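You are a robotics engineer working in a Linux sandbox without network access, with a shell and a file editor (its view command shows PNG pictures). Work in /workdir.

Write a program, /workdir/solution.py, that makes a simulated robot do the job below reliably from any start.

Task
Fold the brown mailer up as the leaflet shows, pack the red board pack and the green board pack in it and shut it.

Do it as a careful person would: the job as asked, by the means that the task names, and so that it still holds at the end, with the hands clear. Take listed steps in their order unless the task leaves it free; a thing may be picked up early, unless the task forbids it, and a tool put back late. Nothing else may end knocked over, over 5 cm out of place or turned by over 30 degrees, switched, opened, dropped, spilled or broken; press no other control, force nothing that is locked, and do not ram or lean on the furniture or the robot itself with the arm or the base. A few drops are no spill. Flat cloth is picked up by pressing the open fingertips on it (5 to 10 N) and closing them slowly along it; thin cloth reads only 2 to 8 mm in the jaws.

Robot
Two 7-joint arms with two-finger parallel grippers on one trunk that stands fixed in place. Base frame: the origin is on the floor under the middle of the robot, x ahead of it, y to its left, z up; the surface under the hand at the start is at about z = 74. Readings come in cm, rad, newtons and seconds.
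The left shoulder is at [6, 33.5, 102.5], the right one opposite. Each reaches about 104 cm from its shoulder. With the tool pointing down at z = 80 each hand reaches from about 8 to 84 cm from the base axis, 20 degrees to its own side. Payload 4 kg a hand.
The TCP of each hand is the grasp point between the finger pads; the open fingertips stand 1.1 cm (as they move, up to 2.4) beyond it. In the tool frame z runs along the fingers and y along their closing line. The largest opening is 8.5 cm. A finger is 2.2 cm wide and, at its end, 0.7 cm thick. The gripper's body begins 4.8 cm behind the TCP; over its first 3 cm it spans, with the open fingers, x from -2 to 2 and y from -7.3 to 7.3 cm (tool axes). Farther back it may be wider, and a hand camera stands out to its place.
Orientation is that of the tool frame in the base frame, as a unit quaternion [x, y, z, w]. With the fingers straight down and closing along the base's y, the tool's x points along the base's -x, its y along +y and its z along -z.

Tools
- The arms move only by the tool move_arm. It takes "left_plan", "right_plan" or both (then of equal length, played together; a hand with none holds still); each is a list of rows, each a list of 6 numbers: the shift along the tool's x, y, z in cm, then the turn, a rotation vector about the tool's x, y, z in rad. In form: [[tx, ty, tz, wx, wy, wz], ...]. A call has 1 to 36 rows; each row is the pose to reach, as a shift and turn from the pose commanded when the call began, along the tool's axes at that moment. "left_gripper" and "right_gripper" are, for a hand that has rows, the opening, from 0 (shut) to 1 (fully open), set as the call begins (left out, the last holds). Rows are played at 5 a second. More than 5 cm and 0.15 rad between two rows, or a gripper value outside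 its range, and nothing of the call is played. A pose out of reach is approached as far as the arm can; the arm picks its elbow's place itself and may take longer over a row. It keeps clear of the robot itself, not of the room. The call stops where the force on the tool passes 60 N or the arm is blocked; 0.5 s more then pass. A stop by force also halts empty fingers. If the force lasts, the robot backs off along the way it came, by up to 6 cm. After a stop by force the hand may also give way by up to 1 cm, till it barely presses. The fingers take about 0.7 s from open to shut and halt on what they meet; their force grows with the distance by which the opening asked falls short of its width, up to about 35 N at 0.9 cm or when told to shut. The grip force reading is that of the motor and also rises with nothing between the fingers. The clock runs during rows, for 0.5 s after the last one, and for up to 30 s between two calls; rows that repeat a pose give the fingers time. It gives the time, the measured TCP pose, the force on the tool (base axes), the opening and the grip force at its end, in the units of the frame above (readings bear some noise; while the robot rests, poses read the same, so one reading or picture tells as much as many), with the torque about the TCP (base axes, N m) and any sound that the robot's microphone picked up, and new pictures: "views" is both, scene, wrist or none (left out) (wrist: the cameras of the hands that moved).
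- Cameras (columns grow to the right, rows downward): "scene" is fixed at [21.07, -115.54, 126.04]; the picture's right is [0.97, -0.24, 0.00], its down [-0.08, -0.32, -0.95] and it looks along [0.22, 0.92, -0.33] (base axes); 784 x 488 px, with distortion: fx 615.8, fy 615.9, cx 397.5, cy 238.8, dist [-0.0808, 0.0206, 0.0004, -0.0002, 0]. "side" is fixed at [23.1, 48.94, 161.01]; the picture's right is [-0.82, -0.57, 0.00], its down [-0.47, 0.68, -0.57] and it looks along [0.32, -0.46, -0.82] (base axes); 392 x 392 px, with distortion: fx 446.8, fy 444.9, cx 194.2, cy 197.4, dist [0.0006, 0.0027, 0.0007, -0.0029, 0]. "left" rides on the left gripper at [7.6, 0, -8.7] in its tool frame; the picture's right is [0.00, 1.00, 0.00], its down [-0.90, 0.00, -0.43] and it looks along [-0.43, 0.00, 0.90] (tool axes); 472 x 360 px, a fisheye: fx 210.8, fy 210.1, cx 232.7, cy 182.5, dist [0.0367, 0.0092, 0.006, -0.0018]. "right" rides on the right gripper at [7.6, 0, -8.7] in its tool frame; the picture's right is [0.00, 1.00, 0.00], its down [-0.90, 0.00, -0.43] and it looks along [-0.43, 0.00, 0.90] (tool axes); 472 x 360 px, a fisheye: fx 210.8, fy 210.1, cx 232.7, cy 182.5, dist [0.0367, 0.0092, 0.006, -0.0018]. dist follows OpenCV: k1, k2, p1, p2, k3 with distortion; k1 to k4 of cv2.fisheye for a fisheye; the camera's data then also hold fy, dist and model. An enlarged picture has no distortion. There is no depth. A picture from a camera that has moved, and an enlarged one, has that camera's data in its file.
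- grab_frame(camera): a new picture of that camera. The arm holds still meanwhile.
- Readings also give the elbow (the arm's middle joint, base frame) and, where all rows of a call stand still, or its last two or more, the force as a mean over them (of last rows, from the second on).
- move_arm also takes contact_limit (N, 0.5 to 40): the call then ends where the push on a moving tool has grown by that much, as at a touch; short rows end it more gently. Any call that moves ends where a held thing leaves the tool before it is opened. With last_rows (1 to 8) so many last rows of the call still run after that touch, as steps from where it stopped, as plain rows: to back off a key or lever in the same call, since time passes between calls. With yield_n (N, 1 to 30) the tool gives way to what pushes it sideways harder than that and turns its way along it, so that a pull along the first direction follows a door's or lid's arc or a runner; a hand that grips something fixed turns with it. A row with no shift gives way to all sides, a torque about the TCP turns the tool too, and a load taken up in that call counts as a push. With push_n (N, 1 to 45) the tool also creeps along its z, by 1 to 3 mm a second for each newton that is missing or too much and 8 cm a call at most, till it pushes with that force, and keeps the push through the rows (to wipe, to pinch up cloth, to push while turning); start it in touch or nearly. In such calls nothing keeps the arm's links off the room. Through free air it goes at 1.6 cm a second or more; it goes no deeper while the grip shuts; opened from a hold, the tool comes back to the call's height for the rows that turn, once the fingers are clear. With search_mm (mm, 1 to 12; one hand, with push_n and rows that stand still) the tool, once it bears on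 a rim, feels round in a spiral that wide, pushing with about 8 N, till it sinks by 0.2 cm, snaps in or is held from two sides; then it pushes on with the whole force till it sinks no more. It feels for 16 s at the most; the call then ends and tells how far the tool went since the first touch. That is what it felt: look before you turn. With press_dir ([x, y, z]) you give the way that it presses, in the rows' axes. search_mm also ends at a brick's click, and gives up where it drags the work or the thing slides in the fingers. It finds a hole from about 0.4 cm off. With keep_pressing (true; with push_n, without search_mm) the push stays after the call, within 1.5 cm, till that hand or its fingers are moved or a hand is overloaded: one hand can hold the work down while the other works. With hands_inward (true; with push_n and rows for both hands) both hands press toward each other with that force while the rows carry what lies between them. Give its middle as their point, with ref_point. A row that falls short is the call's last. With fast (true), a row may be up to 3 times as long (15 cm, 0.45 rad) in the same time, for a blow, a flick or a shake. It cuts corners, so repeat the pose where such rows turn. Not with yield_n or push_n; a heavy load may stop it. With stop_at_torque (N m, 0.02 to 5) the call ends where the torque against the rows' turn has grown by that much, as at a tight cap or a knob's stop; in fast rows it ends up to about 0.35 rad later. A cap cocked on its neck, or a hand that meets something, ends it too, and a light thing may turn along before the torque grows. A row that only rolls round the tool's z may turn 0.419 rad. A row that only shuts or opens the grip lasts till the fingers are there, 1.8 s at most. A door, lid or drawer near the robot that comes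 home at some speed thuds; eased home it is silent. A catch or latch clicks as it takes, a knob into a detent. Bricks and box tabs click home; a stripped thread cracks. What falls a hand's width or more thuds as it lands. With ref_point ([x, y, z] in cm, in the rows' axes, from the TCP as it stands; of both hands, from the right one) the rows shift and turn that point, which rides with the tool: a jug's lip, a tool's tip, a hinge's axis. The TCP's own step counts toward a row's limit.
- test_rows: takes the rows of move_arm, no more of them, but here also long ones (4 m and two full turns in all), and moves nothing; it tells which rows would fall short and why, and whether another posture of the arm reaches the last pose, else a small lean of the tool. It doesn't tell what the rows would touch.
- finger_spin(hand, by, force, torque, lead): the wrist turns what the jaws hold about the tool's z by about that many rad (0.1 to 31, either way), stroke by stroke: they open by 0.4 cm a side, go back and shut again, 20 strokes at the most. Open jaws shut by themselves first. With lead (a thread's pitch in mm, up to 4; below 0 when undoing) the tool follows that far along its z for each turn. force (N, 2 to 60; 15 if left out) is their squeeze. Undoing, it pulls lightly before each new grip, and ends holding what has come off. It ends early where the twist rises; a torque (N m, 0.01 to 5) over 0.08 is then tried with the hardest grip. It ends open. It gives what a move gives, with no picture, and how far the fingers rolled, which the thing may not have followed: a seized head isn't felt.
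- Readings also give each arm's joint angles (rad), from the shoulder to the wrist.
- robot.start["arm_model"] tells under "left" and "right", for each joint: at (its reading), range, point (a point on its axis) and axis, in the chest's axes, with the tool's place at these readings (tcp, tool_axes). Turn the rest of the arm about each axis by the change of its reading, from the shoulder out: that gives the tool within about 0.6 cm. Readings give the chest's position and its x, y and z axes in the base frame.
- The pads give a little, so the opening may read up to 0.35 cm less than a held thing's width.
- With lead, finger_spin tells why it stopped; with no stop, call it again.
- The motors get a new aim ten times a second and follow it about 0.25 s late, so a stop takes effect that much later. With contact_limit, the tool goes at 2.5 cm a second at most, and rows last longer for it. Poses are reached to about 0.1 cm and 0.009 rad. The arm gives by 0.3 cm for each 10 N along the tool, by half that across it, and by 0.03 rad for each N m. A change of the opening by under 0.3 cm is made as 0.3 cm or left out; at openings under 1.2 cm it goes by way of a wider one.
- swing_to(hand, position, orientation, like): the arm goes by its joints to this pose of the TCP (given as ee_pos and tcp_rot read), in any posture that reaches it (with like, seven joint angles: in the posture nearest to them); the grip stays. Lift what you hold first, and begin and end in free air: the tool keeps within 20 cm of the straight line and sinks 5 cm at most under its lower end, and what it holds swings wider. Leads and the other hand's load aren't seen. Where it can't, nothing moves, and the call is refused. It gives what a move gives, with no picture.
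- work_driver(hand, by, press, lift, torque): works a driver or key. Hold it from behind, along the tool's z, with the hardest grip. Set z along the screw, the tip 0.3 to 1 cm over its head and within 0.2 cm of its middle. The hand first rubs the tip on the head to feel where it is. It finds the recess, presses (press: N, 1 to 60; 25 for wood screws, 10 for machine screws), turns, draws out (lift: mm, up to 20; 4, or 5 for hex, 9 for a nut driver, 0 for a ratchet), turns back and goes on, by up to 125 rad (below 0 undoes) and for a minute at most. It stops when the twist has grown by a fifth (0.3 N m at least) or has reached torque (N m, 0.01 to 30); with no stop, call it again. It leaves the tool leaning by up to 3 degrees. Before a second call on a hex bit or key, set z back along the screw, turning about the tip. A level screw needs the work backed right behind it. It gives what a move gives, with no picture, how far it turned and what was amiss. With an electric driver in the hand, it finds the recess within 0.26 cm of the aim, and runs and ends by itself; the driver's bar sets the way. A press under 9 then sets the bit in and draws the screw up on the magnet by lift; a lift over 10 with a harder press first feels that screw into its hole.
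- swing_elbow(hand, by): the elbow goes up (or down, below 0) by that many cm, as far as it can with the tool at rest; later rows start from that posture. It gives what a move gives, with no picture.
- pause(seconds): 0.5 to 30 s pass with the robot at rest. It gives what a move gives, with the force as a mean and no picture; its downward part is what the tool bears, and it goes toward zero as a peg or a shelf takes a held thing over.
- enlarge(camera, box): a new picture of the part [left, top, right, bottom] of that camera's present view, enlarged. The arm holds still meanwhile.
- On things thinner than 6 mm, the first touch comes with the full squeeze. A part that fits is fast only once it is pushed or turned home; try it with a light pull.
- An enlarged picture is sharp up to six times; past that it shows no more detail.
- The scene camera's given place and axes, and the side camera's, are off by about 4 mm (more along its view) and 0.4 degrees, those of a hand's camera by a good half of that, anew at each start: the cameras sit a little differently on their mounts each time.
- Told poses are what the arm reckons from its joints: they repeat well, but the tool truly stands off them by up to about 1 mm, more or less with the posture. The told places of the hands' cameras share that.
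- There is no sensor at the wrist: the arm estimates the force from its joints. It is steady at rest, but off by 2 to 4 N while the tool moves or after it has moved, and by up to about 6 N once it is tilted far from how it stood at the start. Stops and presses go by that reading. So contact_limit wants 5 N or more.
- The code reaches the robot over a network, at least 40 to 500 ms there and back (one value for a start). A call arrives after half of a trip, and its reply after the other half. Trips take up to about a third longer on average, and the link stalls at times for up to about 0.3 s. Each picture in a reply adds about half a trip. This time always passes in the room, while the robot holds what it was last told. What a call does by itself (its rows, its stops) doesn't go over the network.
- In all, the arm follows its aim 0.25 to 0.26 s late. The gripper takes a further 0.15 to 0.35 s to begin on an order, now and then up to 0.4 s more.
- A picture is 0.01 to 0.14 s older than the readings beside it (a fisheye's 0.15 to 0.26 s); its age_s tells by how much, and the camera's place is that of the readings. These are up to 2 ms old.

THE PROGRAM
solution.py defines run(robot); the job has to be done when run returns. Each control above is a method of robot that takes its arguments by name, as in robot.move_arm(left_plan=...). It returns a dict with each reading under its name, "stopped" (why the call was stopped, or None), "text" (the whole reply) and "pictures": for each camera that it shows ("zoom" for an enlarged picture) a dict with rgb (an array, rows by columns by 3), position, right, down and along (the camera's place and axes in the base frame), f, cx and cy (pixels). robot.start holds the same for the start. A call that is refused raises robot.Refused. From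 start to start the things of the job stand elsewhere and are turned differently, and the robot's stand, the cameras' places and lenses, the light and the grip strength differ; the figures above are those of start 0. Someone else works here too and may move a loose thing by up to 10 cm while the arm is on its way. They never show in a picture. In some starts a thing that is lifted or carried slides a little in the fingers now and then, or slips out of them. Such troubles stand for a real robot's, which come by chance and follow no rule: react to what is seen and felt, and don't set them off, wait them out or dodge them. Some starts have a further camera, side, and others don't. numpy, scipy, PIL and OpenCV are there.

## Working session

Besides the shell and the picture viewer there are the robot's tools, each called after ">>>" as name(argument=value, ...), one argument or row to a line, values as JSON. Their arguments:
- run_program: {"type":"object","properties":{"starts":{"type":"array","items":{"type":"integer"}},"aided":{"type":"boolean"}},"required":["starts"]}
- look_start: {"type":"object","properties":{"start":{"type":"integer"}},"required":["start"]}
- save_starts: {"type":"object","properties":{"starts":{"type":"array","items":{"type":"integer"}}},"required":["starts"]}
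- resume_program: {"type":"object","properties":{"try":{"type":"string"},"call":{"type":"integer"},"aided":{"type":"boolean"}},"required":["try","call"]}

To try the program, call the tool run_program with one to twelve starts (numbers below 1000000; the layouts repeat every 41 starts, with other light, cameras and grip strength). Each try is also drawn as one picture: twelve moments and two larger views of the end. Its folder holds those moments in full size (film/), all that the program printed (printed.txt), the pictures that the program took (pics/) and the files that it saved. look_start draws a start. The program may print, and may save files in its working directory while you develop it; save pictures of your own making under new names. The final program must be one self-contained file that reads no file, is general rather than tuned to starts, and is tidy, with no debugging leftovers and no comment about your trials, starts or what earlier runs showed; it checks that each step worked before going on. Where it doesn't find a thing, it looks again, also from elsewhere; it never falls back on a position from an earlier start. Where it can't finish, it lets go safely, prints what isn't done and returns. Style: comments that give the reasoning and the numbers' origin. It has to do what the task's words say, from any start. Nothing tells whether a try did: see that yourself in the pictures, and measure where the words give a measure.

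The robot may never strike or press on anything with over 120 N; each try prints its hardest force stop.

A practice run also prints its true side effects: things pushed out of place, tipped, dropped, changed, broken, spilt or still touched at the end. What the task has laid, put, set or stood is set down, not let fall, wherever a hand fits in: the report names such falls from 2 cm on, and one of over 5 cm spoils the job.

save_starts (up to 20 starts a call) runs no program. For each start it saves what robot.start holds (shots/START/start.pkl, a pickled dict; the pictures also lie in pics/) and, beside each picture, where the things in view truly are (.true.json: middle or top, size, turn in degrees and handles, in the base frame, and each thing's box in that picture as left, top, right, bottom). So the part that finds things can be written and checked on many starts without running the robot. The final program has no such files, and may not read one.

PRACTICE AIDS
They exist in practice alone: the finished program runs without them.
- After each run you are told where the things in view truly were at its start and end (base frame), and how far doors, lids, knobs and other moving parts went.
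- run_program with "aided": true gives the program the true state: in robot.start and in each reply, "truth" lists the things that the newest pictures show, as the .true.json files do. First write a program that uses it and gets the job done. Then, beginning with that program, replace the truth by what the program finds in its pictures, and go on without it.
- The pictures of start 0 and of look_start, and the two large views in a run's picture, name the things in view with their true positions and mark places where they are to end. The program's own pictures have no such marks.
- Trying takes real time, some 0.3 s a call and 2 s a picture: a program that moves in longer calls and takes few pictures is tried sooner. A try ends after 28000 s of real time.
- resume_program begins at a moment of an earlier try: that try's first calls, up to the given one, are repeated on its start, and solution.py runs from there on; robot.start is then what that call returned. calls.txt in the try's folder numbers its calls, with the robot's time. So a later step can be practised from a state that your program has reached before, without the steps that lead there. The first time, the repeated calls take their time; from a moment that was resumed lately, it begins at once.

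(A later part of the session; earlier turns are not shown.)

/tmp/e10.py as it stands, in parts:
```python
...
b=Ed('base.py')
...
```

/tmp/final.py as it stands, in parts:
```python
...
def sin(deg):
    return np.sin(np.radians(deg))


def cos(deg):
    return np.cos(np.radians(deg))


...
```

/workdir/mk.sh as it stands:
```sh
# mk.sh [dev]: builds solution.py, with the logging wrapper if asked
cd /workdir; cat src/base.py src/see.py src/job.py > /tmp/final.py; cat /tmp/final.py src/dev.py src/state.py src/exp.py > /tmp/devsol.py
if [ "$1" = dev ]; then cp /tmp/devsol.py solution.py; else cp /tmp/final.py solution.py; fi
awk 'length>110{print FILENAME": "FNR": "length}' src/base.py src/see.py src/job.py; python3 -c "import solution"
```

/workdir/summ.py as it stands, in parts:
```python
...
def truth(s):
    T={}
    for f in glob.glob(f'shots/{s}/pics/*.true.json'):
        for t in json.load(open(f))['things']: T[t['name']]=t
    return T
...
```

>>> run_program(
  starts=[4112,4113,21,4110],
  aided=true,
)

```text
start 4112: the program ran to its end; ended at 621 s after 282 calls; force stops 0; side effects: none; picture: runs/070_start4112/film.png
truly, at the start (base frame, cm): brown mailer middle [60.6, -3.6, 74.1], turned -80.0 degrees; red board pack middle [61.6, 29.8, 75.0], turned -24.0 degrees; brown mailer inside top [61.0, -3.5, 74.2], turned -80.0 degrees; green board pack middle [69.3, -29.8, 75.0], turned 99.0 degrees; brown mailer left inner wall middle [57.9, 12.5, 74.1], turned to 0.0 degrees (shut 90.0, open 0.0); brown mailer left wall top middle [58.4, 10.0, 74.1], turned to 0.0 degrees (shut 90.0, open 0.0); brown mailer left outer wall middle [58.8, 7.5, 74.1], turned to -0.0 degrees (shut 90.0, open 0.0); brown mailer left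 front ear middle [51.1, 6.0, 74.1], turned to -0.0 degrees (shut 90.0, open 0.0); brown mailer left back ear middle [66.5, 8.6, 74.1], turned to 0.0 degrees (shut 90.0, open 0.0); brown mailer right front ear middle [54.8, -15.7, 74.1], turned to -0.0 degrees (shut 90.0, open 0.0); brown mailer right wall top middle [62.9, -17.1, 74.1], turned to 0.0 degrees (shut 90.0, open 0.0); brown mailer right outer wall middle [62.5, -14.6, 74.1], turned to -0.0 degrees (shut 90.0, open 0.0); brown mailer right inner wall middle [63.3, -19.6, 74.1], turned to 0.0 degrees (shut 90.0, open 0.0); brown mailer front wall middle [52.8, -4.9, 74.1], turned to 0.0 degrees (shut 90.0, open 0.0); brown mailer left lid wing middle [74.9, 8.7, 74.1], turned to 0.0 degrees (shut 90.0, open 0.0); brown mailer back wall middle [68.5, -2.2, 74.1], turned to -0.0 degrees (shut 90.0, open 0.0)
truly, at the end (base frame, cm): brown mailer middle [54.6, 0.8, 74.1], turned 91.0 degrees; red board pack middle [63.5, 30.5, 75.0], turned -23.0 degrees; brown mailer inside top [54.2, 0.8, 74.2], turned 91.0 degrees; green board pack middle [64.0, -32.0, 75.0], turned 99.0 degrees; brown mailer right lid wing middle [48.2, 10.4, 84.5], turned to 0.3 degrees (shut 90.0, open 0.0); brown mailer left lid wing middle [48.5, -9.1, 84.5], turned to 0.0 degrees (shut 90.0, open 0.0); brown mailer right wall top middle [54.4, 9.4, 78.8], turned to 87.0 degrees (shut 90.0, open 0.0); brown mailer tuck flap middle [48.0, 0.7, 91.8], turned to 0.7 degrees (shut 90.0, open 0.0); brown mailer left wall top middle [54.7, -7.9, 78.8], turned to 89.2 degrees (shut 90.0, open 0.0); brown mailer right back ear middle [51.1, 9.3, 76.4], turned to 89.5 degrees (shut 90.0, open 0.0); brown mailer right outer wall middle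 [54.4, 9.6, 76.5], turned to 89.4 degrees (shut 90.0, open 0.0); brown mailer right inner wall middle [54.4, 9.1, 76.5], turned to 92.1 degrees (shut 90.0, open 0.0); brown mailer right front ear middle [57.6, 9.4, 76.3], turned to 89.5 degrees (shut 90.0, open 0.0); brown mailer left back ear middle [51.4, -7.9, 76.4], turned to 89.5 degrees (shut 90.0, open 0.0); brown mailer left outer wall middle [54.7, -8.1, 76.5], turned to 89.4 degrees (shut 90.0, open 0.0); brown mailer left inner wall middle [54.7, -7.6, 76.5], turned to 89.9 degrees (shut 90.0, open 0.0)
truly, parts that move: brown mailer left inner wall turns from 90 (shut) to 0 (open) degrees: 0 at the start, -23.4 to 105 on the way, 89.9 at the end; brown mailer left wall top turns from 90 (shut) to 0 (open) degrees: 0 at the start, 0 to 127.7 on the way, 89.2 at the end; brown mailer left outer wall turns from 90 (shut) to 0 (open) degrees: -0 at the start, -0 to 90.5 on the way, 89.4 at the end; brown mailer left front ear turns from 90 (shut) to 0 (open) degrees: -0 at the start, -27.7 to 155.8 on the way, 89.5 at the end; brown mailer left back ear turns from 90 (shut) to 0 (open) degrees: 0 at the start, -17.2 to 153.3 on the way, 89.5 at the end; brown mailer right front ear turns from 90 (shut) to 0 (open) degrees: -0 at the start, -27.7 to 154.2 on the way, 89.5 at the end; brown mailer right wall top turns from 90 (shut) to 0 (open) degrees: 0 at the start, 0 to 105.5 on the way, 87 at the end; brown mailer right outer wall turns from 90 (shut) to 0 (open) degrees: -0 at the start, -0.2 to 89.6 on the way, 89.4 at the end
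The mailer is folded, holds both packs and is shut.

start 4113: the program ran to its end; ended at 663 s after 287 calls; force stops 0; side effects: none; picture: runs/070_start4113/film.png
truly, at the start (base frame, cm): brown mailer middle [61.1, 15.8, 74.1], turned -55.0 degrees; red board pack middle [64.9, 40.4, 75.0], turned -178.0 degrees; brown mailer inside top [61.4, 16.0, 74.2], turned -55.0 degrees; green board pack middle [71.6, -11.9, 75.0], turned 20.0 degrees; brown mailer left inner wall middle [51.8, 29.2, 74.1], turned to 0.0 degrees (shut 90.0, open 0.0); brown mailer left wall top middle [53.2, 27.1, 74.1], turned to 0.0 degrees (shut 90.0, open 0.0); brown mailer left back ear middle [61.2, 29.3, 74.1], turned to 0.0 degrees (shut 90.0, open 0.0); brown mailer left outer wall middle [54.7, 25.0, 74.1], turned to -0.0 degrees (shut 90.0, open 0.0); brown mailer left lid wing middle [68.8, 32.9, 74.1], turned to 0.0 degrees (shut 90.0, open 0.0); brown mailer left front ear middle [48.4, 20.4, 74.1], turned to -0.0 degrees (shut 90.0, open 0.0); green hose plug middle [71.1, -56.7, 74.7], turned 0.0 degrees; brown mailer back wall middle [67.6, 20.3, 74.1], turned to -0.0 degrees (shut 90.0, open 0.0); red hose plug middle [75.3, -58.2, 74.7], turned 0.0 degrees; brown mailer lid middle [74.1, 24.7, 74.1], turned to -0.0 degrees (shut 90.0, open 0.0); brown mailer front wall middle [54.5, 11.3, 74.1], turned to 0.0 degrees (shut 90.0, open 0.0); brown mailer tuck flap middle [80.3, 29.0, 74.1], turned to -0.0 degrees (shut 90.0, open 0.0)
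truly, at the end (base frame, cm): brown mailer middle [54.6, 0.8, 74.1], turned 92.0 degrees; red board pack middle [56.6, 42.5, 75.0], turned -178.0 degrees; brown mailer inside top [54.2, 0.7, 74.2], turned 92.0 degrees; green board pack middle [64.0, -29.6, 75.0], turned 20.0 degrees; brown mailer right lid wing middle [48.6, 10.3, 84.6], turned to 0.4 degrees (shut 90.0, open 0.0); brown mailer left lid wing middle [49.2, -9.1, 84.6], turned to 0.0 degrees (shut 90.0, open 0.0); brown mailer right wall top middle [54.4, 9.4, 78.8], turned to 89.8 degrees (shut 90.0, open 0.0); brown mailer left wall top middle [54.9, -7.9, 78.8], turned to 88.5 degrees (shut 90.0, open 0.0); brown mailer tuck flap middle [48.9, 0.6, 91.8], turned to 0.7 degrees (shut 90.0, open 0.0); brown mailer right back ear middle [51.1, 9.3, 76.3], turned to 89.5 degrees (shut 90.0, open 0.0); brown mailer right outer wall middle [54.3, 9.6, 76.5], turned to 89.4 degrees (shut 90.0, open 0.0); brown mailer right inner wall middle [54.4, 9.1, 76.5], turned to 89.3 degrees (shut 90.0, open 0.0); brown mailer left back ear middle [51.7, -8.0, 76.3], turned to 89.5 degrees (shut 90.0, open 0.0); brown mailer right front ear middle [57.5, 9.5, 76.3], turned to 89.5 degrees (shut 90.0, open 0.0); brown mailer left outer wall middle [54.9, -8.1, 76.5], turned to 89.4 degrees (shut 90.0, open 0.0); brown mailer left inner wall middle [54.9, -7.6, 76.5], turned to 90.6 degrees (shut 90.0, open 0.0)
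truly, parts that move: brown mailer left inner wall turns from 90 (shut) to 0 (open) degrees: 0 at the start, -15.9 to 104.5 on the way, 90.6 at the end; brown mailer left wall top turns from 90 (shut) to 0 (open) degrees: 0 at the start, 0 to 124.1 on the way, 88.5 at the end; brown mailer left back ear turns from 90 (shut) to 0 (open) degrees: 0 at the start, -21.5 to 151.7 on the way, 89.5 at the end; brown mailer left outer wall turns from 90 (shut) to 0 (open) degrees: -0 at the start, -0.2 to 89.7 on the way, 89.4 at the end; brown mailer left lid wing turns from 90 (shut) to 0 (open) degrees: 0 at the start, 0 to 0 on the way, 0 at the end; brown mailer left front ear turns from 90 (shut) to 0 (open) degrees: -0 at the start, -27.7 to 156.8 on the way, 89.5 at the end; brown mailer back wall turns from 90 (shut) to 0 (open) degrees: -0 at the start, -0.4 to 149.7 on the way, 89.2 at the end; brown mailer lid turns from 90 (shut) to 0 (open) degrees: -0 at the start, -0.5 to 14.2 on the way, 0.4 at the end
The mailer is folded, holds both packs and is shut.

start 21: the program ran to its end; ended at 585 s after 264 calls; force stops 0; side effects: none; picture: runs/070_start21/film.png
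truly, at the start (base frame, cm): brown mailer middle [58.0, -7.2, 74.1], turned -104.0 degrees; red board pack middle [59.2, 25.4, 75.0], turned -91.0 degrees; brown mailer inside top [58.4, -7.3, 74.2], turned -104.0 degrees; green board pack middle [59.9, -23.5, 75.2], turned 68.0 degrees; brown mailer right inner wall middle [54.1, -23.0, 74.1], turned to 0.0 degrees (shut 90.0, open 0.0); brown mailer right wall top middle [54.7, -20.5, 74.1], turned to 0.0 degrees (shut 90.0, open 0.0); brown mailer right front ear middle [47.8, -16.0, 74.1], turned to -0.0 degrees (shut 90.0, open 0.0); brown mailer right outer wall middle [55.3, -18.0, 74.1], turned to -0.0 degrees (shut 90.0, open 0.0); brown mailer right back ear middle [62.9, -19.7, 74.1], turned to -0.0 degrees (shut 90.0, open 0.0); brown mailer left front ear middle [53.0, 5.4, 74.1], turned to -0.0 degrees (shut 90.0, open 0.0); brown mailer front wall middle [50.3, -5.3, 74.1], turned to -0.0 degrees (shut 90.0, open 0.0); brown mailer left inner wall middle [61.9, 8.7, 74.1], turned to -0.0 degrees (shut 90.0, open 0.0); brown mailer left wall top middle [61.3, 6.2, 74.1], turned to -0.0 degrees (shut 90.0, open 0.0); brown mailer left outer wall middle [60.6, 3.7, 74.1], turned to -0.0 degrees (shut 90.0, open 0.0); brown mailer right lid wing middle [71.3, -20.4, 74.1], turned to 0.0 degrees (shut 90.0, open 0.0); brown mailer back wall middle [65.7, -9.1, 74.1], turned to 0.0 degrees (shut 90.0, open 0.0)
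truly, at the end (base frame, cm): brown mailer middle [53.7, -0.7, 74.1], turned 90.0 degrees; red board pack middle [63.2, 29.6, 75.0], turned -91.0 degrees; brown mailer inside top [53.3, -0.7, 74.2], turned 90.0 degrees; green board pack middle [64.2, -30.1, 75.0], turned 70.0 degrees; brown mailer left lid wing middle [48.0, -10.4, 84.6], turned to 0.5 degrees (shut 90.0, open 0.0); brown mailer right lid wing middle [48.0, 9.0, 84.6], turned to 0.0 degrees (shut 90.0, open 0.0); brown mailer left wall top middle [53.7, -9.4, 78.8], turned to 88.6 degrees (shut 90.0, open 0.0); brown mailer right wall top middle [53.7, 7.9, 78.8], turned to 90.4 degrees (shut 90.0, open 0.0); brown mailer tuck flap middle [48.0, -0.7, 91.8], turned to 0.8 degrees (shut 90.0, open 0.0); brown mailer left outer wall middle [53.7, -9.6, 76.5], turned to 89.4 degrees (shut 90.0, open 0.0); brown mailer left back ear middle [50.5, -9.3, 76.3], turned to 89.5 degrees (shut 90.0, open 0.0); brown mailer left inner wall middle [53.7, -9.1, 76.5], turned to 90.5 degrees (shut 90.0, open 0.0); brown mailer left front ear middle [56.9, -9.4, 76.3], turned to 89.5 degrees (shut 90.0, open 0.0); brown mailer right back ear middle [50.5, 7.9, 76.3], turned to 89.5 degrees (shut 90.0, open 0.0); brown mailer right outer wall middle [53.7, 8.1, 76.5], turned to 89.4 degrees (shut 90.0, open 0.0); brown mailer right inner wall middle [53.7, 7.6, 76.5], turned to 89.4 degrees (shut 90.0, open 0.0)
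truly, parts that move: brown mailer right inner wall turns from 90 (shut) to 0 (open) degrees: 0 at the start, -23.6 to 90.1 on the way, 89.4 at the end; brown mailer right wall top turns from 90 (shut) to 0 (open) degrees: 0 at the start, 0 to 130.8 on the way, 90.4 at the end; brown mailer right front ear turns from 90 (shut) to 0 (open) degrees: -0 at the start, -27.2 to 155.1 on the way, 89.5 at the end; brown mailer right outer wall turns from 90 (shut) to 0 (open) degrees: -0 at the start, -0 to 90.5 on the way, 89.4 at the end; brown mailer right back ear turns from 90 (shut) to 0 (open) degrees: -0 at the start, -19.9 to 152.6 on the way, 89.5 at the end; brown mailer left front ear turns from 90 (shut) to 0 (open) degrees: -0 at the start, -27.2 to 155.4 on the way, 89.5 at the end; brown mailer front wall turns from 90 (shut) to 0 (open) degrees: -0 at the start, -0 to 148.6 on the way, 89.2 at the end; brown mailer left inner wall turns from 90 (shut) to 0 (open) degrees: -0 at the start, -20 to 104.7 on the way, 90.5 at the end
The mailer is folded, holds both packs and is shut.

start 4110: the program ran to its end; ended at 484 s after 233 calls; force stops 0; side effects: none; picture: runs/070_start4110/film.png
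truly, at the start (base frame, cm): brown mailer middle [50.3, -2.5, 74.1], turned -121.0 degrees; red board pack middle [45.1, 21.5, 75.0], turned -21.0 degrees; brown mailer inside top [50.6, -2.7, 74.2], turned -121.0 degrees; green board pack middle [68.6, -23.5, 75.2], turned -166.0 degrees; brown mailer left front ear middle [49.2, 10.9, 74.1], turned to -0.0 degrees (shut 90.0, open 0.0); brown mailer left inner wall middle [58.6, 11.5, 74.1], turned to -0.0 degrees (shut 90.0, open 0.0); brown mailer left wall top middle [57.3, 9.3, 74.1], turned to -0.0 degrees (shut 90.0, open 0.0); brown mailer left outer wall middle [56.0, 7.1, 74.1], turned to -0.0 degrees (shut 90.0, open 0.0); brown mailer right inner wall middle [41.9, -16.5, 74.1], turned to 0.0 degrees (shut 90.0, open 0.0); brown mailer front wall middle [43.5, 1.6, 74.1], turned to -0.0 degrees (shut 90.0, open 0.0); brown mailer right wall top middle [43.2, -14.3, 74.1], turned to 0.0 degrees (shut 90.0, open 0.0); brown mailer right outer wall middle [44.5, -12.1, 74.1], turned to 0.0 degrees (shut 90.0, open 0.0); brown mailer right back ear middle [51.3, -16.0, 74.1], turned to 0.0 degrees (shut 90.0, open 0.0); brown mailer left back ear middle [62.6, 3.0, 74.1], turned to 0.0 degrees (shut 90.0, open 0.0); brown mailer right front ear middle [37.9, -8.0, 74.1], turned to 0.0 degrees (shut 90.0, open 0.0); brown mailer right lid wing middle [59.1, -19.1, 74.1], turned to 0.0 degrees (shut 90.0, open 0.0)
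truly, at the end (base frame, cm): brown mailer middle [50.7, -1.0, 74.1], turned 90.0 degrees; red board pack middle [40.7, 30.2, 75.0], turned -21.0 degrees; brown mailer inside top [50.3, -1.0, 74.2], turned 90.0 degrees; green board pack middle [64.0, -28.6, 75.0], turned -165.0 degrees; brown mailer left lid wing middle [44.8, -10.7, 84.6], turned to -1.0 degrees (shut 90.0, open 0.0); brown mailer right lid wing middle [45.0, 8.8, 84.6], turned to -0.9 degrees (shut 90.0, open 0.0); brown mailer left wall top middle [50.6, -9.6, 78.8], turned to 89.2 degrees (shut 90.0, open 0.0); brown mailer right wall top middle [50.7, 7.6, 78.8], turned to 89.3 degrees (shut 90.0, open 0.0); brown mailer left outer wall middle [50.6, -9.8, 76.5], turned to 89.4 degrees (shut 90.0, open 0.0); brown mailer tuck flap middle [44.8, -0.9, 91.8], turned to 0.8 degrees (shut 90.0, open 0.0); brown mailer left inner wall middle [50.6, -9.3, 76.5], turned to 90.0 degrees (shut 90.0, open 0.0); brown mailer left back ear middle [47.4, -9.6, 76.3], turned to 89.5 degrees (shut 90.0, open 0.0); brown mailer left front ear middle [53.8, -9.6, 76.3], turned to 89.5 degrees (shut 90.0, open 0.0); brown mailer right outer wall middle [50.7, 7.9, 76.5], turned to 89.4 degrees (shut 90.0, open 0.0); brown mailer right inner wall middle [50.7, 7.3, 76.5], turned to 89.8 degrees (shut 90.0, open 0.0); brown mailer right back ear middle [47.5, 7.6, 76.3], turned to 89.5 degrees (shut 90.0, open 0.0)
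truly, parts that move: brown mailer left front ear turns from 90 (shut) to 0 (open) degrees: -0 at the start, -27.7 to 155.4 on the way, 89.5 at the end; brown mailer left inner wall turns from 90 (shut) to 0 (open) degrees: -0 at the start, -21.9 to 104.5 on the way, 90 at the end; brown mailer left wall top turns from 90 (shut) to 0 (open) degrees: -0 at the start, -0 to 127.5 on the way, 89.2 at the end; brown mailer left outer wall turns from 90 (shut) to 0 (open) degrees: -0 at the start, -0.1 to 90.5 on the way, 89.4 at the end; brown mailer right inner wall turns from 90 (shut) to 0 (open) degrees: 0 at the start, -23.4 to 104.7 on the way, 89.8 at the end; brown mailer front wall turns from 90 (shut) to 0 (open) degrees: -0 at the start, -0 to 149.7 on the way, 90.2 at the end; brown mailer right wall top turns from 90 (shut) to 0 (open) degrees: 0 at the start, 0 to 131.9 on the way, 89.3 at the end; brown mailer right outer wall turns from 90 (shut) to 0 (open) degrees: 0 at the start, 0 to 89.7 on the way, 89.4 at the end
The mailer is folded, holds both packs and is shut.
```

```bash
cd /workdir && ./mk.sh && for s in 4112 4113 21 4110; do echo == $s; ./lg 70_$s x side1 | cut -c1-200; grep SEEN runs/070_start$s/log.txt | tail -4; done
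```

```text
== 4112
184 SIDE1 R:[54.7,-3.4,78.2]f[2,1,-1]o0.0 
185 R:[54.8,-3.3,76.8]f[2,0,6] 
186 R:f[-4,-4,26] 
188 L:[54.6,22.2,80.4]o0.0 [54.0,0.7] y91 
189 L:[54.6,21.2,77.0] 
190 L:[54.6,21.2,76.5]f[-1,0,5] 
191 L:[54.6,20.3,76.5]f[0,8,1] 
192 L:[54.6,20.2,76.5] 
193 L:[54.7,20.0,78.0]f[-2,11,1] [54.1,0.7] y91 rt10 ri10 
194 L:[54.8,18.6,79.8]f[-1,11,8] rt6 ri46 
195 L:[54.6,21.1,78.9]f[1,3,-1] rt0 ri19 
196 L:[54.4,21.6,81.0]o3.99 
197 L:[54.4,19.7,77.3] 
198 L:[54.5,17.2,77.3] rt2 ri23 
199 L:[54.5,16.5,77.2]o1.23 R:[54.9,-3.3,76.8] ro5 rt9 ri37 
200 L:[54.8,14.5,77.6] ro10 rt12 ri63 
201 L:[54.8,14.4,77.6]f[0,0,-1]o0.21 ro8 ri74 
202 L:[54.8,13.0,77.5]f[-8,14,16] rfe96 rt88 ri21 
203 paus L:[54.9,12.8,77.5] [54.2,0.7] y91 F90 rfe99 rt106 ri4 
204 L:[54.9,12.3,79.4]f[2,2,1] F88 rfe88 ro32 rt66 ri18 
205 L:[54.9,9.7,81.4] ro71 rt46 ri-2 
206 L:[54.9,11.9,80.2] R:[54.9,-3.3,76.7] ro43 rt62 ri7 
207 L:[54.8,11.9,80.1]o1.29 ro36 rt59 ri14 
208 L:[54.7,19.3,79.9] 
209 L:[54.7,17.7,78.2]o4.29 R:[55.0,-3.3,76.7] 
210 L:[54.9,10.4,80.8] rbe88 ro81 ri23 
211 L:[54.9,8.1,79.1] ro84 rt79 ri42 
212 L:[54.9,8.2,78.4]o3.51 ro87 rt87 ri49 
213 L:[54.9,8.5,76.7]o2.79 R:[55.0,-3.2,76.7] rbe90 rfe90 ro90 rt100 ri54 
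214 L:[54.9,8.7,76.8]o2.07 ri62 
215 L:[54.9,9.0,77.0]f[0,-3,1]o1.47 R:[55.0,-3.2,76.8]f[-1,-2,24] rt83 ri86 
216 L:[54.9,9.4,77.0]f[1,-1,-4]o0.63 rt76 ri104 
217 L:f[0,1,2] rt82 ri98 
218 L:f[0,1,-2]o2.52 rt85 ri94 
219 L:[54.8,9.4,82.7] 
225 SIDE1 L:[49.9,25.9,96.5] R:[55.1,-3.2,78.2]o0.0 
226 R:[55.0,-3.2,76.8]f[2,1,7] 
227 R:[55.0,-3.2,76.7]f[-3,-3,25] [54.3,0.7] y91 
229 L:[54.7,19.4,79.9]o1.2 
230 L:[54.9,17.9,78.2]o4.32 [54.3,0.8] y91 
231 L:[55.1,10.5,80.5] R:[55.0,-3.1,76.7] 
232 L:[55.0,8.2,79.0]f[0,0,1] R:[55.1,-3.1,76.7] 
233 L:[55.1,8.3,78.3]o3.51 
234 L:[55.1,8.6,76.8]o2.73 
235 L:[55.1,9.0,76.8]o2.01 
236 L:[55.1,9.3,76.9]o1.32 
237 L:[55.1,9.4,76.9]f[2,-1,-4]o0.63 rt87 
238 L:f[-2,-1,3] 
239 L:[55.1,9.5,76.8]f[0,1,-1]o2.52 ri92 
240 L:[55.1,9.6,82.7] 
SEEN 183 q0.96 [-0.06, 0.12] -0.2 front82/88
SEEN 224 q0.96 [-0.1, 0.16] 0.2 front82/88
SEEN 245 q0.97 [-0.1, 0.15] -0.1 front82/88
SEEN 281 q0.97 [-0.18, 0.09] -0.0 
== 4113
213 SIDE1 R:[55.1,-3.4,78.2]o0.0 
214 R:[55.1,-3.3,76.8]f[2,-3,5] 
215 L:[49.9,26.0,96.5] R:f[-5,-7,26] 
217 L:[54.6,22.1,80.4]o0.0 R:[55.2,-3.3,76.8] [54.2,0.8] y92 
218 L:[54.7,21.1,77.0] 
219 L:[54.6,21.1,76.4]f[-3,-1,4] 
220 L:[54.7,20.4,76.4]f[-2,8,2] 
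221 L:[54.8,20.1,78.1] rt10 ri12 
222 L:[54.8,18.2,79.8]f[0,1,0] rt13 ri49 
223 L:[54.7,21.1,79.0]f[0,-3,-1] rt1 ri22 
224 L:[54.5,21.5,81.0]o4.01 
225 L:[54.5,19.5,77.3]f[0,0,-1] 
226 L:[54.5,17.1,77.3] ri26 
227 L:[54.6,16.4,77.2]o1.2 ro6 rt8 ri38 
228 L:[54.9,14.5,77.6] R:[55.3,-3.3,76.8] ro10 rt12 ri65 
229 L:[54.9,14.5,77.5]o0.21 rt14 ri71 
230 L:[55.0,12.8,77.6]f[-7,14,16] [54.3,0.8] y92 F90 rfe103 rt128 ri-22 
231 paus L:[55.0,12.8,77.5] rt134 ri-28 
232 L:[55.1,12.3,79.4]f[4,2,-2] F88 rfe92 ro33 rt85 ri-4 
233 L:[55.2,9.6,81.3] rbe88 ro74 rt56 ri-15 
234 L:[55.1,11.8,80.2]f[3,-2,-2] rbe86 ro44 rt75 ri-8 
235 L:[55.0,11.8,80.1]o1.27 R:f[-2,-6,25] ro38 ri-2 
236 L:[54.8,19.2,79.9]f[1,1,1] 
237 L:[54.8,17.6,78.2]o4.28 
238 L:[55.0,10.3,80.7]f[-1,0,-3] B86 rbe89 ro85 rt78 ri4 
239 L:[55.1,8.0,79.2]f[2,0,0] R:[55.4,-3.3,76.8] rfe90 ro89 rt99 ri14 
240 L:[55.1,8.2,78.6]o3.36 rt103 ri28 
241 L:[55.0,8.5,76.8]o2.79 ri49 
242 L:[55.0,8.8,76.9]o2.13 rt101 ri59 
243 L:[55.0,9.1,77.0]f[-2,-5,1]o1.6 [54.4,0.8] y92 rt87 ri80 
244 L:[55.1,9.5,77.0]f[0,-2,-3]o0.65 rt78 ri103 
245 L:f[-2,0,4] 
246 L:[55.1,9.4,77.2]f[1,-3,-1]o2.53 rt90 ri90 heard: click, click
247 L:[54.9,9.3,82.8] [54.4,0.9] y92 
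SEEN 192 q0.94 [0.02, -0.01] 0.1 front82/88
SEEN 212 q0.96 [0.05, -0.07] -0.2 front82/88
SEEN 252 q0.97 [0.05, -0.02] -0.2 front81/88
SEEN 286 q0.96 [0.08, -0.03] -0.2 
== 21
189 SIDE1 L:[50.0,26.0,96.4] R:[54.0,-4.7,78.4]f[0,1,-3]o0.0 
190 R:[54.0,-4.7,76.8]f[-3,-1,3] 
191 L:[49.9,26.0,96.5] R:[54.0,-4.7,76.7]f[-9,-5,26] 
193 L:[54.2,20.8,80.3]o0.0 R:[54.1,-4.7,76.7] [53.4,-0.7] y90 
194 L:[54.1,20.0,81.0]o4.0 
195 L:[54.0,18.1,77.3]f[1,0,2] 
196 L:[54.1,15.6,77.2]f[0,-1,-1] 
197 L:[54.1,14.9,77.2]o1.2 ro6 rt6 ri40 
198 L:[54.4,13.0,77.5]f[0,2,1] ro10 rt13 ri64 
199 L:[54.3,13.0,77.6]o0.2 ri73 
200 L:[54.3,11.3,77.4]f[-5,13,19] F90 rfe101 rt126 ri-18 
201 paus L:[54.4,11.2,77.4] R:[54.2,-4.7,76.7] rt131 ri-24 
202 L:[54.4,10.8,79.3]f[2,2,2] F87 rfe88 ro32 rt84 ri-1 
203 L:[54.4,8.1,81.2]f[3,1,5] [53.5,-0.7] y90 rbe88 ro73 rt60 ri-17 
204 L:[54.4,10.3,80.0] rbe86 ro43 rt79 ri-10 
205 L:[54.3,10.4,80.0]f[1,0,2]o1.27 ro37 rt76 ri-4 
206 L:[54.4,17.7,79.9] 
207 L:[54.4,16.1,78.2]o4.28 
208 L:[54.4,8.9,80.7]f[1,0,-1] rbe89 ro83 ri5 
209 L:[54.3,6.5,79.1] R:f[-6,-4,25] ro86 rt92 ri26 
210 L:[54.3,6.7,78.4]o3.52 rfe90 ro90 rt102 ri30 
211 L:[54.3,7.0,76.8]o2.72 rt104 ri50 
212 L:[54.3,7.3,76.8]f[-1,-4,1]o2.04 rt101 ri61 
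213 L:[54.3,7.7,76.9]f[1,-1,1]o1.44 rt89 ri90 heard: click, click
214 L:[54.3,7.9,76.8]f[4,-2,-6]o0.64 rt91 
215 L:f[2,-1,1] 
216 L:o2.52 
217 L:[54.3,7.9,82.8] 
SEEN 168 q0.94 [-0.12, 0.09] 0.2 front82/87
SEEN 188 q0.96 [-0.06, 0.07] 0.1 front82/87
SEEN 222 q0.95 [-0.13, 0.12] 0.2 front81/87
SEEN 263 q0.96 [-0.12, 0.03] -0.1 
== 4110
159 SIDE1 L:[49.9,25.9,96.4] R:[51.1,-5.1,78.3]f[-1,-2,4]o0.0 
160 L:[49.8,25.9,96.4] R:[51.0,-5.0,76.8]f[2,-2,6] 
161 R:[51.0,-5.0,76.7]f[-4,-8,28] 
163 L:[51.4,20.3,80.4]o0.0 
164 L:[51.1,19.8,81.0]o4.0 R:[51.1,-5.0,76.7] 
165 L:[51.1,17.8,77.3] 
166 L:[51.1,15.5,77.3] 
167 L:[51.1,14.7,77.2]o1.19 [50.4,-1.0] y90 ro6 rt7 ri39 
168 L:[51.4,12.7,77.6] ro10 rt13 ri62 
169 L:[51.3,12.8,77.5]o0.19 ri72 
170 L:[51.3,11.1,77.4]f[-5,15,16] F90 rfe100 ro8 rt121 ri-13 
171 paus L:[51.4,11.0,77.3]f[-4,14,13] F92 rfe102 rt132 ri-23 
172 L:[51.4,10.5,79.4]f[3,2,0] F88 rfe89 ro32 rt82 ri-0 
173 L:[51.4,7.9,81.2] ro72 rt58 ri-14 
174 L:[51.4,10.1,80.1] R:[51.2,-5.0,76.7] ro44 rt74 ri-5 
175 L:[51.3,10.1,80.0]f[0,0,-1]o1.27 ro36 ri-2 
176 L:[51.3,17.6,79.9] R:f[-1,-7,28] 
177 L:[51.3,16.0,78.3]o4.29 
178 L:[51.4,8.6,80.7] rbe89 ro84 rt76 ri5 
179 L:[51.3,6.2,79.1] ro87 rt96 ri20 
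180 L:[51.3,6.4,78.5]o3.56 rt101 ri30 
181 L:[51.3,6.7,76.8]f[1,0,2]o2.81 [50.5,-1.0] y90 ro89 ri51 
182 L:[51.3,7.1,76.8]o2.05 ri61 
183 L:[51.3,7.3,77.0]f[0,-3,0]o1.57 rt85 ri83 
184 L:[51.3,7.7,77.0]f[2,0,-3]o0.65 rt76 ri105 
185 L:f[-2,2,4] [50.5,-0.9] y90 
186 L:[51.3,7.7,77.1]f[0,-1,-1]o2.57 rt89 ri90 heard: click, click
187 L:[51.2,7.6,82.7] R:[51.2,-4.9,76.7] 
SEEN 138 q0.93 [-0.06, 0.03] 0.4 backear+:8/-8
SEEN 158 q0.96 [-0.03, 0.01] 0.3 front81/88
SEEN 192 q0.96 [-0.06, 0.05] 0.4 front81/88
SEEN 232 q0.97 [-0.05, -0.0] -0.1 
```

```bash
cd /workdir && grep -n heard runs/070_start4112/log.txt | cut -c1-30,150-400; sed -n '/^21[3-9] /p' runs/070_start4112/log.txt; ./lg 70_4112 x side-1 | cut -c1-160
```

```text
268:275 move side-1 L[55.1,5.0t89 li90 ro89 rt87 ri92 heard: click, click
213 move side1 L[54.9,8.5,76.7] f[0,0,0] o2.79 R[55.0,-3.2,76.7] f[-2,-2,25] o0.0 | [54.2,0.7,74.1] y91 t0 F88 B86 lbe87 lfe88 rbe90 rfe90 lo0 lt1 ro90 rt100 ri54 rw0
214 move side1 L[54.9,8.7,76.8] f[0,0,0] o2.07 R[55.0,-3.2,76.7] f[-2,-2,25] o0.0 | [54.2,0.7,74.1] y91 t0 F88 B86 lbe87 lfe88 rbe89 rfe89 lo0 lt1 ro89 rt100 ri62 rw0
215 move side1 L[54.9,9.0,77.0] f[0,-3,1] o1.47 R[55.0,-3.2,76.8] f[-1,-2,24] o0.0 | [54.2,0.7,74.1] y91 t0 F88 B86 lbe87 lfe88 rbe89 rfe89 lo0 lt1 ro89 rt83 ri86 rw0
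216 move side1 L[54.9,9.4,77.0] f[1,-1,-4] o0.63 R[55.0,-3.2,76.8] f[-1,-2,24] o0.0 | [54.2,0.7,74.1] y91 t0 F88 B86 lbe87 lfe88 rbe90 rfe90 lo0 lt1 ro90 rt76 ri104 rw0
217 move side1 L[54.9,9.4,77.0] f[0,1,2] o0.63 R[55.0,-3.2,76.8] f[-1,-2,24] o0.0 | [54.2,0.7,74.1] y91 t0 F88 B86 lbe87 lfe88 rbe90 rfe90 lo0 lt1 ro90 rt82 ri98 rw0
218 move side1 L[54.9,9.4,77.0] f[0,1,-2] o2.52 R[55.0,-3.2,76.8] f[-1,-1,24] o0.0 | [54.2,0.7,74.1] y91 t0 F88 B86 lbe87 lfe88 rbe89 rfe90 lo0 lt1 ro89 rt85 ri94 rw0
219 move side1 L[54.8,9.4,82.7] f[0,2,-2] o2.52 R[55.0,-3.2,76.8] f[-1,-1,24] o0.0 | [54.2,0.7,74.1] y91 t0 F88 B86 lbe87 lfe88 rbe89 rfe90 lo0 lt1 ro89 rt85 ri94 rw0
246 SIDE-1 L:[55.0,5.0,78.3]o0.0 
247 L:[54.9,5.1,76.8]f[-2,3,5] 
248 L:f[-8,6,26] 
250 R:[55.8,-20.4,80.4]f[4,-1,-1]o0.0 [54.4,0.8] y91 
251 R:[55.6,-19.8,81.1]o3.99 
252 R:[55.5,-17.8,77.3]f[3,3,2] 
253 R:[55.4,-15.4,77.3]f[4,2,-2] 
254 R:[55.4,-14.7,77.2]f[3,1,1]o1.2 lo6 lt6 li41 
255 L:[55.0,5.1,76.8] R:[55.6,-12.7,77.6]f[3,-3,-1] lo11 lt12 li64 
256 R:[55.6,-12.8,77.6]o0.21 lt17 li68 
257 R:[55.6,-11.2,77.6]f[-6,-17,16] lfe96 lt124 li-20 
258 paus R:[55.6,-11.1,77.6] [54.5,0.8] y91 lt128 li-23 
259 R:[55.7,-10.5,79.4]f[3,-5,-1] lfe88 lo35 lt82 li-2 
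260 R:[55.6,-7.8,81.2] lo75 lt51 li-11 
261 R:[55.6,-10.1,80.1]f[3,-2,0] lo45 lt72 li-5 
262 R:[55.5,-10.1,80.1]f[0,-2,-1]o1.29 lo40 li-3 
263 L:f[-5,5,26] R:[55.8,-17.5,80.0]f[3,2,-1] lo38 
264 R:[55.7,-15.9,78.3]o4.29 
265 L:[55.0,5.0,76.8] R:[55.6,-8.5,80.8]f[3,-1,-1] lbe89 lo86 lt75 li4 
266 R:[55.5,-6.3,79.2] lo89 lt99 li14 
267 R:[55.5,-6.4,78.6]o3.57 lbe92 lfe90 lt102 li27 
268 L:[55.0,5.1,76.9]f[-3,2,4] R:[55.5,-6.9,77.0]f[1,0,2]o2.61 lt104 li50 stopped in row 5 (right hand): the held thing left the tool
269 L:[55.0,5.1,76.8]f[-10,8,30] R:[55.6,-6.8,77.0] lbe90 
270 L:[55.0,5.1,76.9]f[-2,3,3] R:[55.5,-7.1,76.7]f[2,0,-2]o2.07 lt101 li61 stopped in row 2 (right hand): the held thing left the tool
271 L:[55.1,5.1,76.8]f[-7,8,29] R:[55.5,-7.1,76.8] 
272 R:[55.4,-7.4,76.9]o1.53 lt84 li85 
273 R:[55.4,-7.8,77.0]o0.63 lt75 li105 
274 R:f[0,-3,4] 
275 L:[55.1,5.0,76.8] R:f[1,1,0]o2.55 lt89 li90 heard: click, click
276 R:[55.4,-7.6,82.6] [54.6,0.8] y91 
```

```bash
cd /workdir && cat > /tmp/hook.py <<'E'
import json,glob,sys,numpy as np
# for every dev run: pinch position relative to the true box, and the top angle after the roll
for d in sorted(glob.glob('runs/0[5-9]*')):
    try: L=[json.loads(l) for l in open(d+'/truth.jsonl')]
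    except Exception: continue
    log=open(d+'/log.txt').read().split('\n')
    for ln in log:
        w=ln.split()
        if len(w)>2 and w[1]=='paus' and w[2].startswith('side'):
            n=int(w[0]); s=int(w[2][4:]); nm='right' if s>0 else 'left'; hand='left' if s>0 else 'right'
            by={e['n']:e for e in L}
            def T(k):
                t={}
                for j in range(max(0,k-3),k+1):
                    if j in by: t.update({x['name'][13:]:x for x in by[j]['truth'] if x['name'].startswith('brown mailer')})
                return t
            try:
                t0,t1,t2=T(n-2),T(n-1),T(n)
                piv=np.array(t0[nm+' outer wall']['pivot']); yaw=np.radians(t0['']['yaw']) if '' in t0 else np.pi/2
                ex=s*np.array([np.cos(yaw),np.sin(yaw),0])
                out=[]
                for k in (n-2,n):
                    r=by[k]['r']; p=np.array(r[hand+'_ee_pos']); f=np.array(r[hand+'_wrist_force'])
                    ip=np.array(T(k)[nm+' inner wall']['pivot'])
                    out.append(f"x{(p-piv)@ex:.2f} z{p[2]-74:.2f} d{np.hypot((p-ip)@ex,p[2]-ip[2]):.2f} f{f@ex:.0f},{f[2]:.0f} g{r[hand+'_gripper_force']:.0f}")
                A=lambda t:'/'.join(f"{t[nm+' '+k]['now']:.0f}" for k in ('outer wall','wall top','inner wall'))
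                cl=sum(l.count('click') for l in log if l.split()[2:3]==[w[2]])
                print(d[5:],s,out[0],A(t0),'|',out[1],A(t1),A(t2),'|',A(T(n+4)),cl)
            except KeyError as e: pass
E
python3 /tmp/hook.py | tail -90
```

```text
Traceback (most recent call last):
  File "/tmp/hook.py", line 10, in <module>
    n=int(w[0]); s=int(w[2][4:]); nm='right' if s>0 else 'left'; hand='left' if s>0 else 'right'
                   ~~~^^^^^^^^^^
ValueError: invalid literal for int() with base 10: 'wal'
```

```bash
cd /workdir && sed -i "s/w\[2\].startswith('side'):/w[2] in ('side1','side-1'):/" /tmp/hook.py && python3 - <<'E'
s=open('/tmp/hook.py').read()
s=s.replace("A(T(n+4)),cl)","A(T(n+4)),cl,fin())").replace("            try:\n                t0,","""            def fin():
                t={}
                for e in L: t.update({x['name'][13:]:x for x in e['truth'] if x['name'].startswith('brown mailer')})
                return '/'.join(f"{t[nm+' '+k]['now']:.1f}" for k in ('outer wall','wall top','inner wall'))
            try:
                t0,""")
open('/tmp/hook.py','w').write(s)
E
python3 /tmp/hook.py > /tmp/hook.txt; wc -l /tmp/hook.txt; tail -75 /tmp/hook.txt | sed 's/_start/_/; s/ g[0-9]*//g'
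```

```text
19 /tmp/hook.txt
059_52 1 x4.92 z3.51 d2.52 f1,2 9/13/73 | x3.19 z3.33 d2.49 f13,16 8/130/-22 8/133/-25 | 13/78/5 0 13.5/77.5/4.7
059_59 1 x4.87 z3.61 d2.52 f1,2 10/18/68 | x3.10 z3.53 d2.49 f14,23 11/128/-23 11/133/-27 | 37/75/-3 2 89.4/90.2/89.8
059_59 -1 x4.92 z3.54 d2.55 f1,1 9/14/72 | x3.16 z3.32 d2.50 f12,19 8/129/-21 8/134/-26 | 36/77/-4 2 89.4/90.9/88.7
059_91 1 x4.91 z3.55 d2.56 f-4,2 9/12/74 | x3.41 z3.43 d2.57 f11,18 7/88/21 7/101/8 | 35/56/18 0 89.4/89.2/89.9
059_91 -1 x4.76 z3.55 d2.46 f2,1 9/19/67 | x3.03 z3.55 d2.40 f15,19 12/126/-22 12/130/-26 | 37/75/-4 2 89.4/90.8/89.0
059_94 1 x4.82 z3.60 d2.61 f3,-2 9/13/73 | x3.08 z3.37 d2.53 f12,15 8/123/-14 8/132/-23 | 36/76/-4 2 89.5/92.4/87.8
059_94 -1 x4.87 z3.56 d2.47 f2,-1 10/17/69 | x3.13 z3.53 d2.47 f16,18 11/124/-18 11/130/-24 | 37/75/-4 2 89.4/90.1/89.4
061_52 1 x3.72 z5.03 d3.42 f0,-0 13/85/6 | x2.86 z3.53 d3.49 f7,18 -0/134/-17 -0/137/-20 | 30/82/-4 2 89.5/90.6/89.7
061_52 -1 x4.84 z3.50 d2.51 f2,1 8/19/67 | x3.12 z3.46 d2.50 f13,20 10/127/-20 10/131/-24 | 37/76/-4 2 89.4/90.2/89.4
065_29 1 x4.87 z3.51 d2.52 f1,2 9/16/70 | x3.14 z3.46 d2.50 f16,19 10/128/-22 10/132/-25 | 37/77/-4 2 89.5/91.7/88.6
065_29 -1 x4.89 z3.58 d2.49 f1,0 10/12/73 | x3.17 z3.38 d2.54 f13,17 8/119/-11 8/130/-22 | 37/73/-3 2 89.4/91.0/88.8
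070_21 1 x4.88 z3.56 d2.47 f2,1 10/13/73 | x3.12 z3.40 d2.50 f13,19 9/126/-18 9/131/-24 | 37/76/-4 2 89.4/90.4/89.4
070_21 -1 x4.76 z3.70 d2.41 f4,0 12/22/61 | x3.08 z3.60 d2.38 f15,19 13/117/-14 13/123/-20 | 40/69/-1 2 89.4/88.6/90.5
070_4110 1 x4.87 z3.52 d2.52 f1,-0 9/13/72 | x3.11 z3.33 d2.48 f14,13 8/121/-13 8/132/-23 | 36/73/-2 2 89.4/89.3/89.8
070_4110 -1 x4.90 z3.61 d2.42 f3,4 11/14/70 | x3.14 z3.53 d2.47 f14,20 10/118/-12 11/128/-22 | 37/73/-2 2 89.4/89.2/90.0
070_4112 1 x4.90 z3.55 d2.56 f-0,-1 8/12/74 | x3.30 z3.48 d2.66 f13,15 8/88/21 7/106/4 | 36/59/14 0 89.4/87.0/92.1
070_4112 -1 x4.72 z3.60 d2.42 f4,1 11/17/68 | x3.00 z3.56 d2.43 f16,15 12/124/-20 12/128/-23 | 40/71/-3 2 89.4/89.2/89.9
070_4113 1 x4.89 z3.52 d2.43 f1,0 9/14/71 | x3.12 z3.51 d2.55 f13,15 11/128/-22 11/134/-28 | 38/74/-2 2 89.4/89.8/89.3
070_4113 -1 x4.88 z3.66 d2.57 f3,-0 10/12/72 | x3.18 z3.38 d2.54 f13,12 8/108/0 8/124/-16 | 37/67/3 2 89.4/88.5/90.6
```

```bash
cd /workdir && ls runs | wc -l; ls runs/*/log.txt | wc -l; grep -n heard runs/059_start91/log.txt | sed 's/L\[.*|//' ; ./lg 59_91 x side1 | cut -c1-150 | tail -42; grep -h "heard" runs/*/log.txt | grep click | python3 -c "
import sys,re,collections
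C=collections.Counter()
for l in sys.stdin:
    w=l.split(); tag=w[2]; g=dict(re.findall(r'\b([lr][oti])(-?\d+)\b',l))
    side='r' if tag in('side1',) else 'l' if tag=='side-1' else None
    C[(tag,l.count('click'))+((g.get(side+'t'),g.get(side+'i')) if side else (g.get('rt'),g.get('ri'),g.get('lt'),g.get('li')))]+=1
for k,v in sorted(C.items(),key=str): print(k,v)
" | head -70
```

```text
145
100
369:370 move side-1  [51.0,-1.0,74.1] y89 t0 F89 B87 lbe90 lfe90 rbe90 rfe90 lo89 lt89 li90 ro89 rt84 ri95 heard: click, click
442:442 move packr  [50.8,-0.9,74.1] y89 t0 F89 B89 L1 lfe90 rbe90 rfe90 lt91 li89 ro89 rt89 ri90 rw88 heard: click, click
266 L:[52.1,18.2,76.4] 
267 L:[52.1,18.2,76.5]f[0,8,4] ri28 
268 L:[52.0,17.3,77.8]f[0,0,-1] ro6 rt5 ri36 
269 L:[51.9,16.0,79.0] ro9 rt10 ri48 
270 L:[52.0,19.4,78.8] R:[51.3,-5.0,76.8] ro0 rt1 ri26 
TROUBLE 270 side1 a flap does not come off the table
272 L:[52.0,19.4,78.9]o0.81 
273 L:[52.6,19.2,83.8] 
274 L:[52.6,19.3,88.8] 
275 L:[52.6,19.2,88.8] R:[51.3,-5.0,76.9]f[-4,0,4]o0.75 [50.6,-1.0] y89 
276 R:[51.7,-7.0,79.9]o0.81 
277 R:[51.7,-6.9,84.9]f[1,-1,1] 
283 SIDE1 R:[51.1,-5.1,78.2]o0.0 
284 R:[51.2,-4.9,76.8]f[-1,1,7] 
285 R:[51.2,-4.9,76.7]f[-7,-4,29] 
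287 L:[51.9,20.5,80.4]o0.0 [50.6,-0.9] y89 
288 L:[51.7,19.9,81.0]f[2,-3,2]o3.99 
289 L:[51.6,18.0,77.3]f[2,1,4] 
290 L:[51.5,15.6,77.3]f[1,0,1] 
291 L:[51.5,14.9,77.2]o1.2 ro5 rt6 ri39 
292 L:[51.8,13.0,77.6] ro10 rt12 ri61 
293 L:[51.8,12.8,77.6]f[2,-4,2]o0.21 ri74 
294 L:[51.8,11.4,77.5]f[-5,12,17] rfe97 ro7 rt88 ri21 
295 paus L:[51.9,11.3,77.4] rfe99 rt101 ri8 
296 L:[51.8,10.8,79.4]f[1,1,0] rfe88 ro32 rt60 ri23 
297 L:[51.8,8.2,81.3]f[1,2,4] R:[51.3,-4.9,76.7] ro71 rt42 ri2 
298 L:[51.8,10.4,80.1]f[1,-1,1] ro42 rt56 ri14 
299 L:[51.7,10.3,80.1]f[-2,-2,0]o1.29 ro35 ri18 
300 L:[51.9,17.6,80.0]f[2,-2,3] [50.7,-0.9] y89 
301 L:[51.9,16.0,78.3]o4.29 
302 L:[51.8,8.7,80.7]f[1,2,1] ro82 ri27 
303 L:[51.7,6.4,79.2] ro85 rt79 ri40 
304 L:[51.7,6.5,78.6]f[1,-2,2]o3.6 ro87 rt87 ri46 
305 L:[51.7,6.8,76.8]o2.73 ro89 rt99 ri54 
306 L:[51.8,7.1,76.9]o2.04 ri62 
307 L:[51.7,7.7,77.0]o0.63 rbe90 rfe90 rt74 ri107 
308 R:[51.4,-4.9,76.7]f[-4,-2,28] rt83 ri97 
309 L:[51.7,7.7,76.9]f[-3,0,1] 
310 L:[51.7,7.7,76.8]f[0,-2,1]o2.52 ri95 
311 L:[51.7,7.8,82.9] 
TROUBLE 329 side-1 injected
TROUBLE 456 packg the green pack is not where it was
('packr', 2, '89', '90', '91', '89') 1
('side-1', 2, '88', '91') 1
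('side-1', 2, '89', '90') 6
('side-1', 2, '90', '89') 1
('side-1', 2, '90', '90') 1
('side1', 2, '89', '90') 4
('side1', 2, '90', '89') 1
('side1', 2, '90', '90') 2
('side_w', 2, '89', '90', '1', None) 1
('side_w', 2, '89', '90', '89', '90') 1
('side_w', 2, '90', '89', '2', None) 1
('side_w', 2, '90', '89', '89', '90') 1
('side_w', 2, '90', '90', '1', None) 1
('sidewal', 2, '88', '91', '1', None) 1
('sidewal', 2, '88', '91', '88', '91') 1
('sidewal', 2, '88', '92', '1', None) 1
('sidewal', 2, '89', '90', '1', None) 8
('sidewal', 2, '89', '90', '5', None) 1
('sidewal', 2, '89', '90', '88', '91') 1
('sidewal', 2, '89', '90', '89', '90') 8
('sidewal', 2, '90', '89', '2', None) 1
('sidewal', 2, '90', '89', '89', '90') 1
('sidewal', 2, '90', '89', '90', '89') 1
('sidewal', 2, '90', '89', '90', '90') 1
('sidewal', 2, '90', '89', '91', '90') 1
('sidewal', 2, '90', '90', '1', None) 4
('sidewal', 2, '90', '90', '2', None) 2
('sidewal', 2, '90', '90', '89', '90') 5
('sidewal', 2, '90', '91', '1', None) 1
('sidewal', 2, '91', '89', '90', '89') 1
('sidewal', 2, '91', '90', '1', None) 1
```

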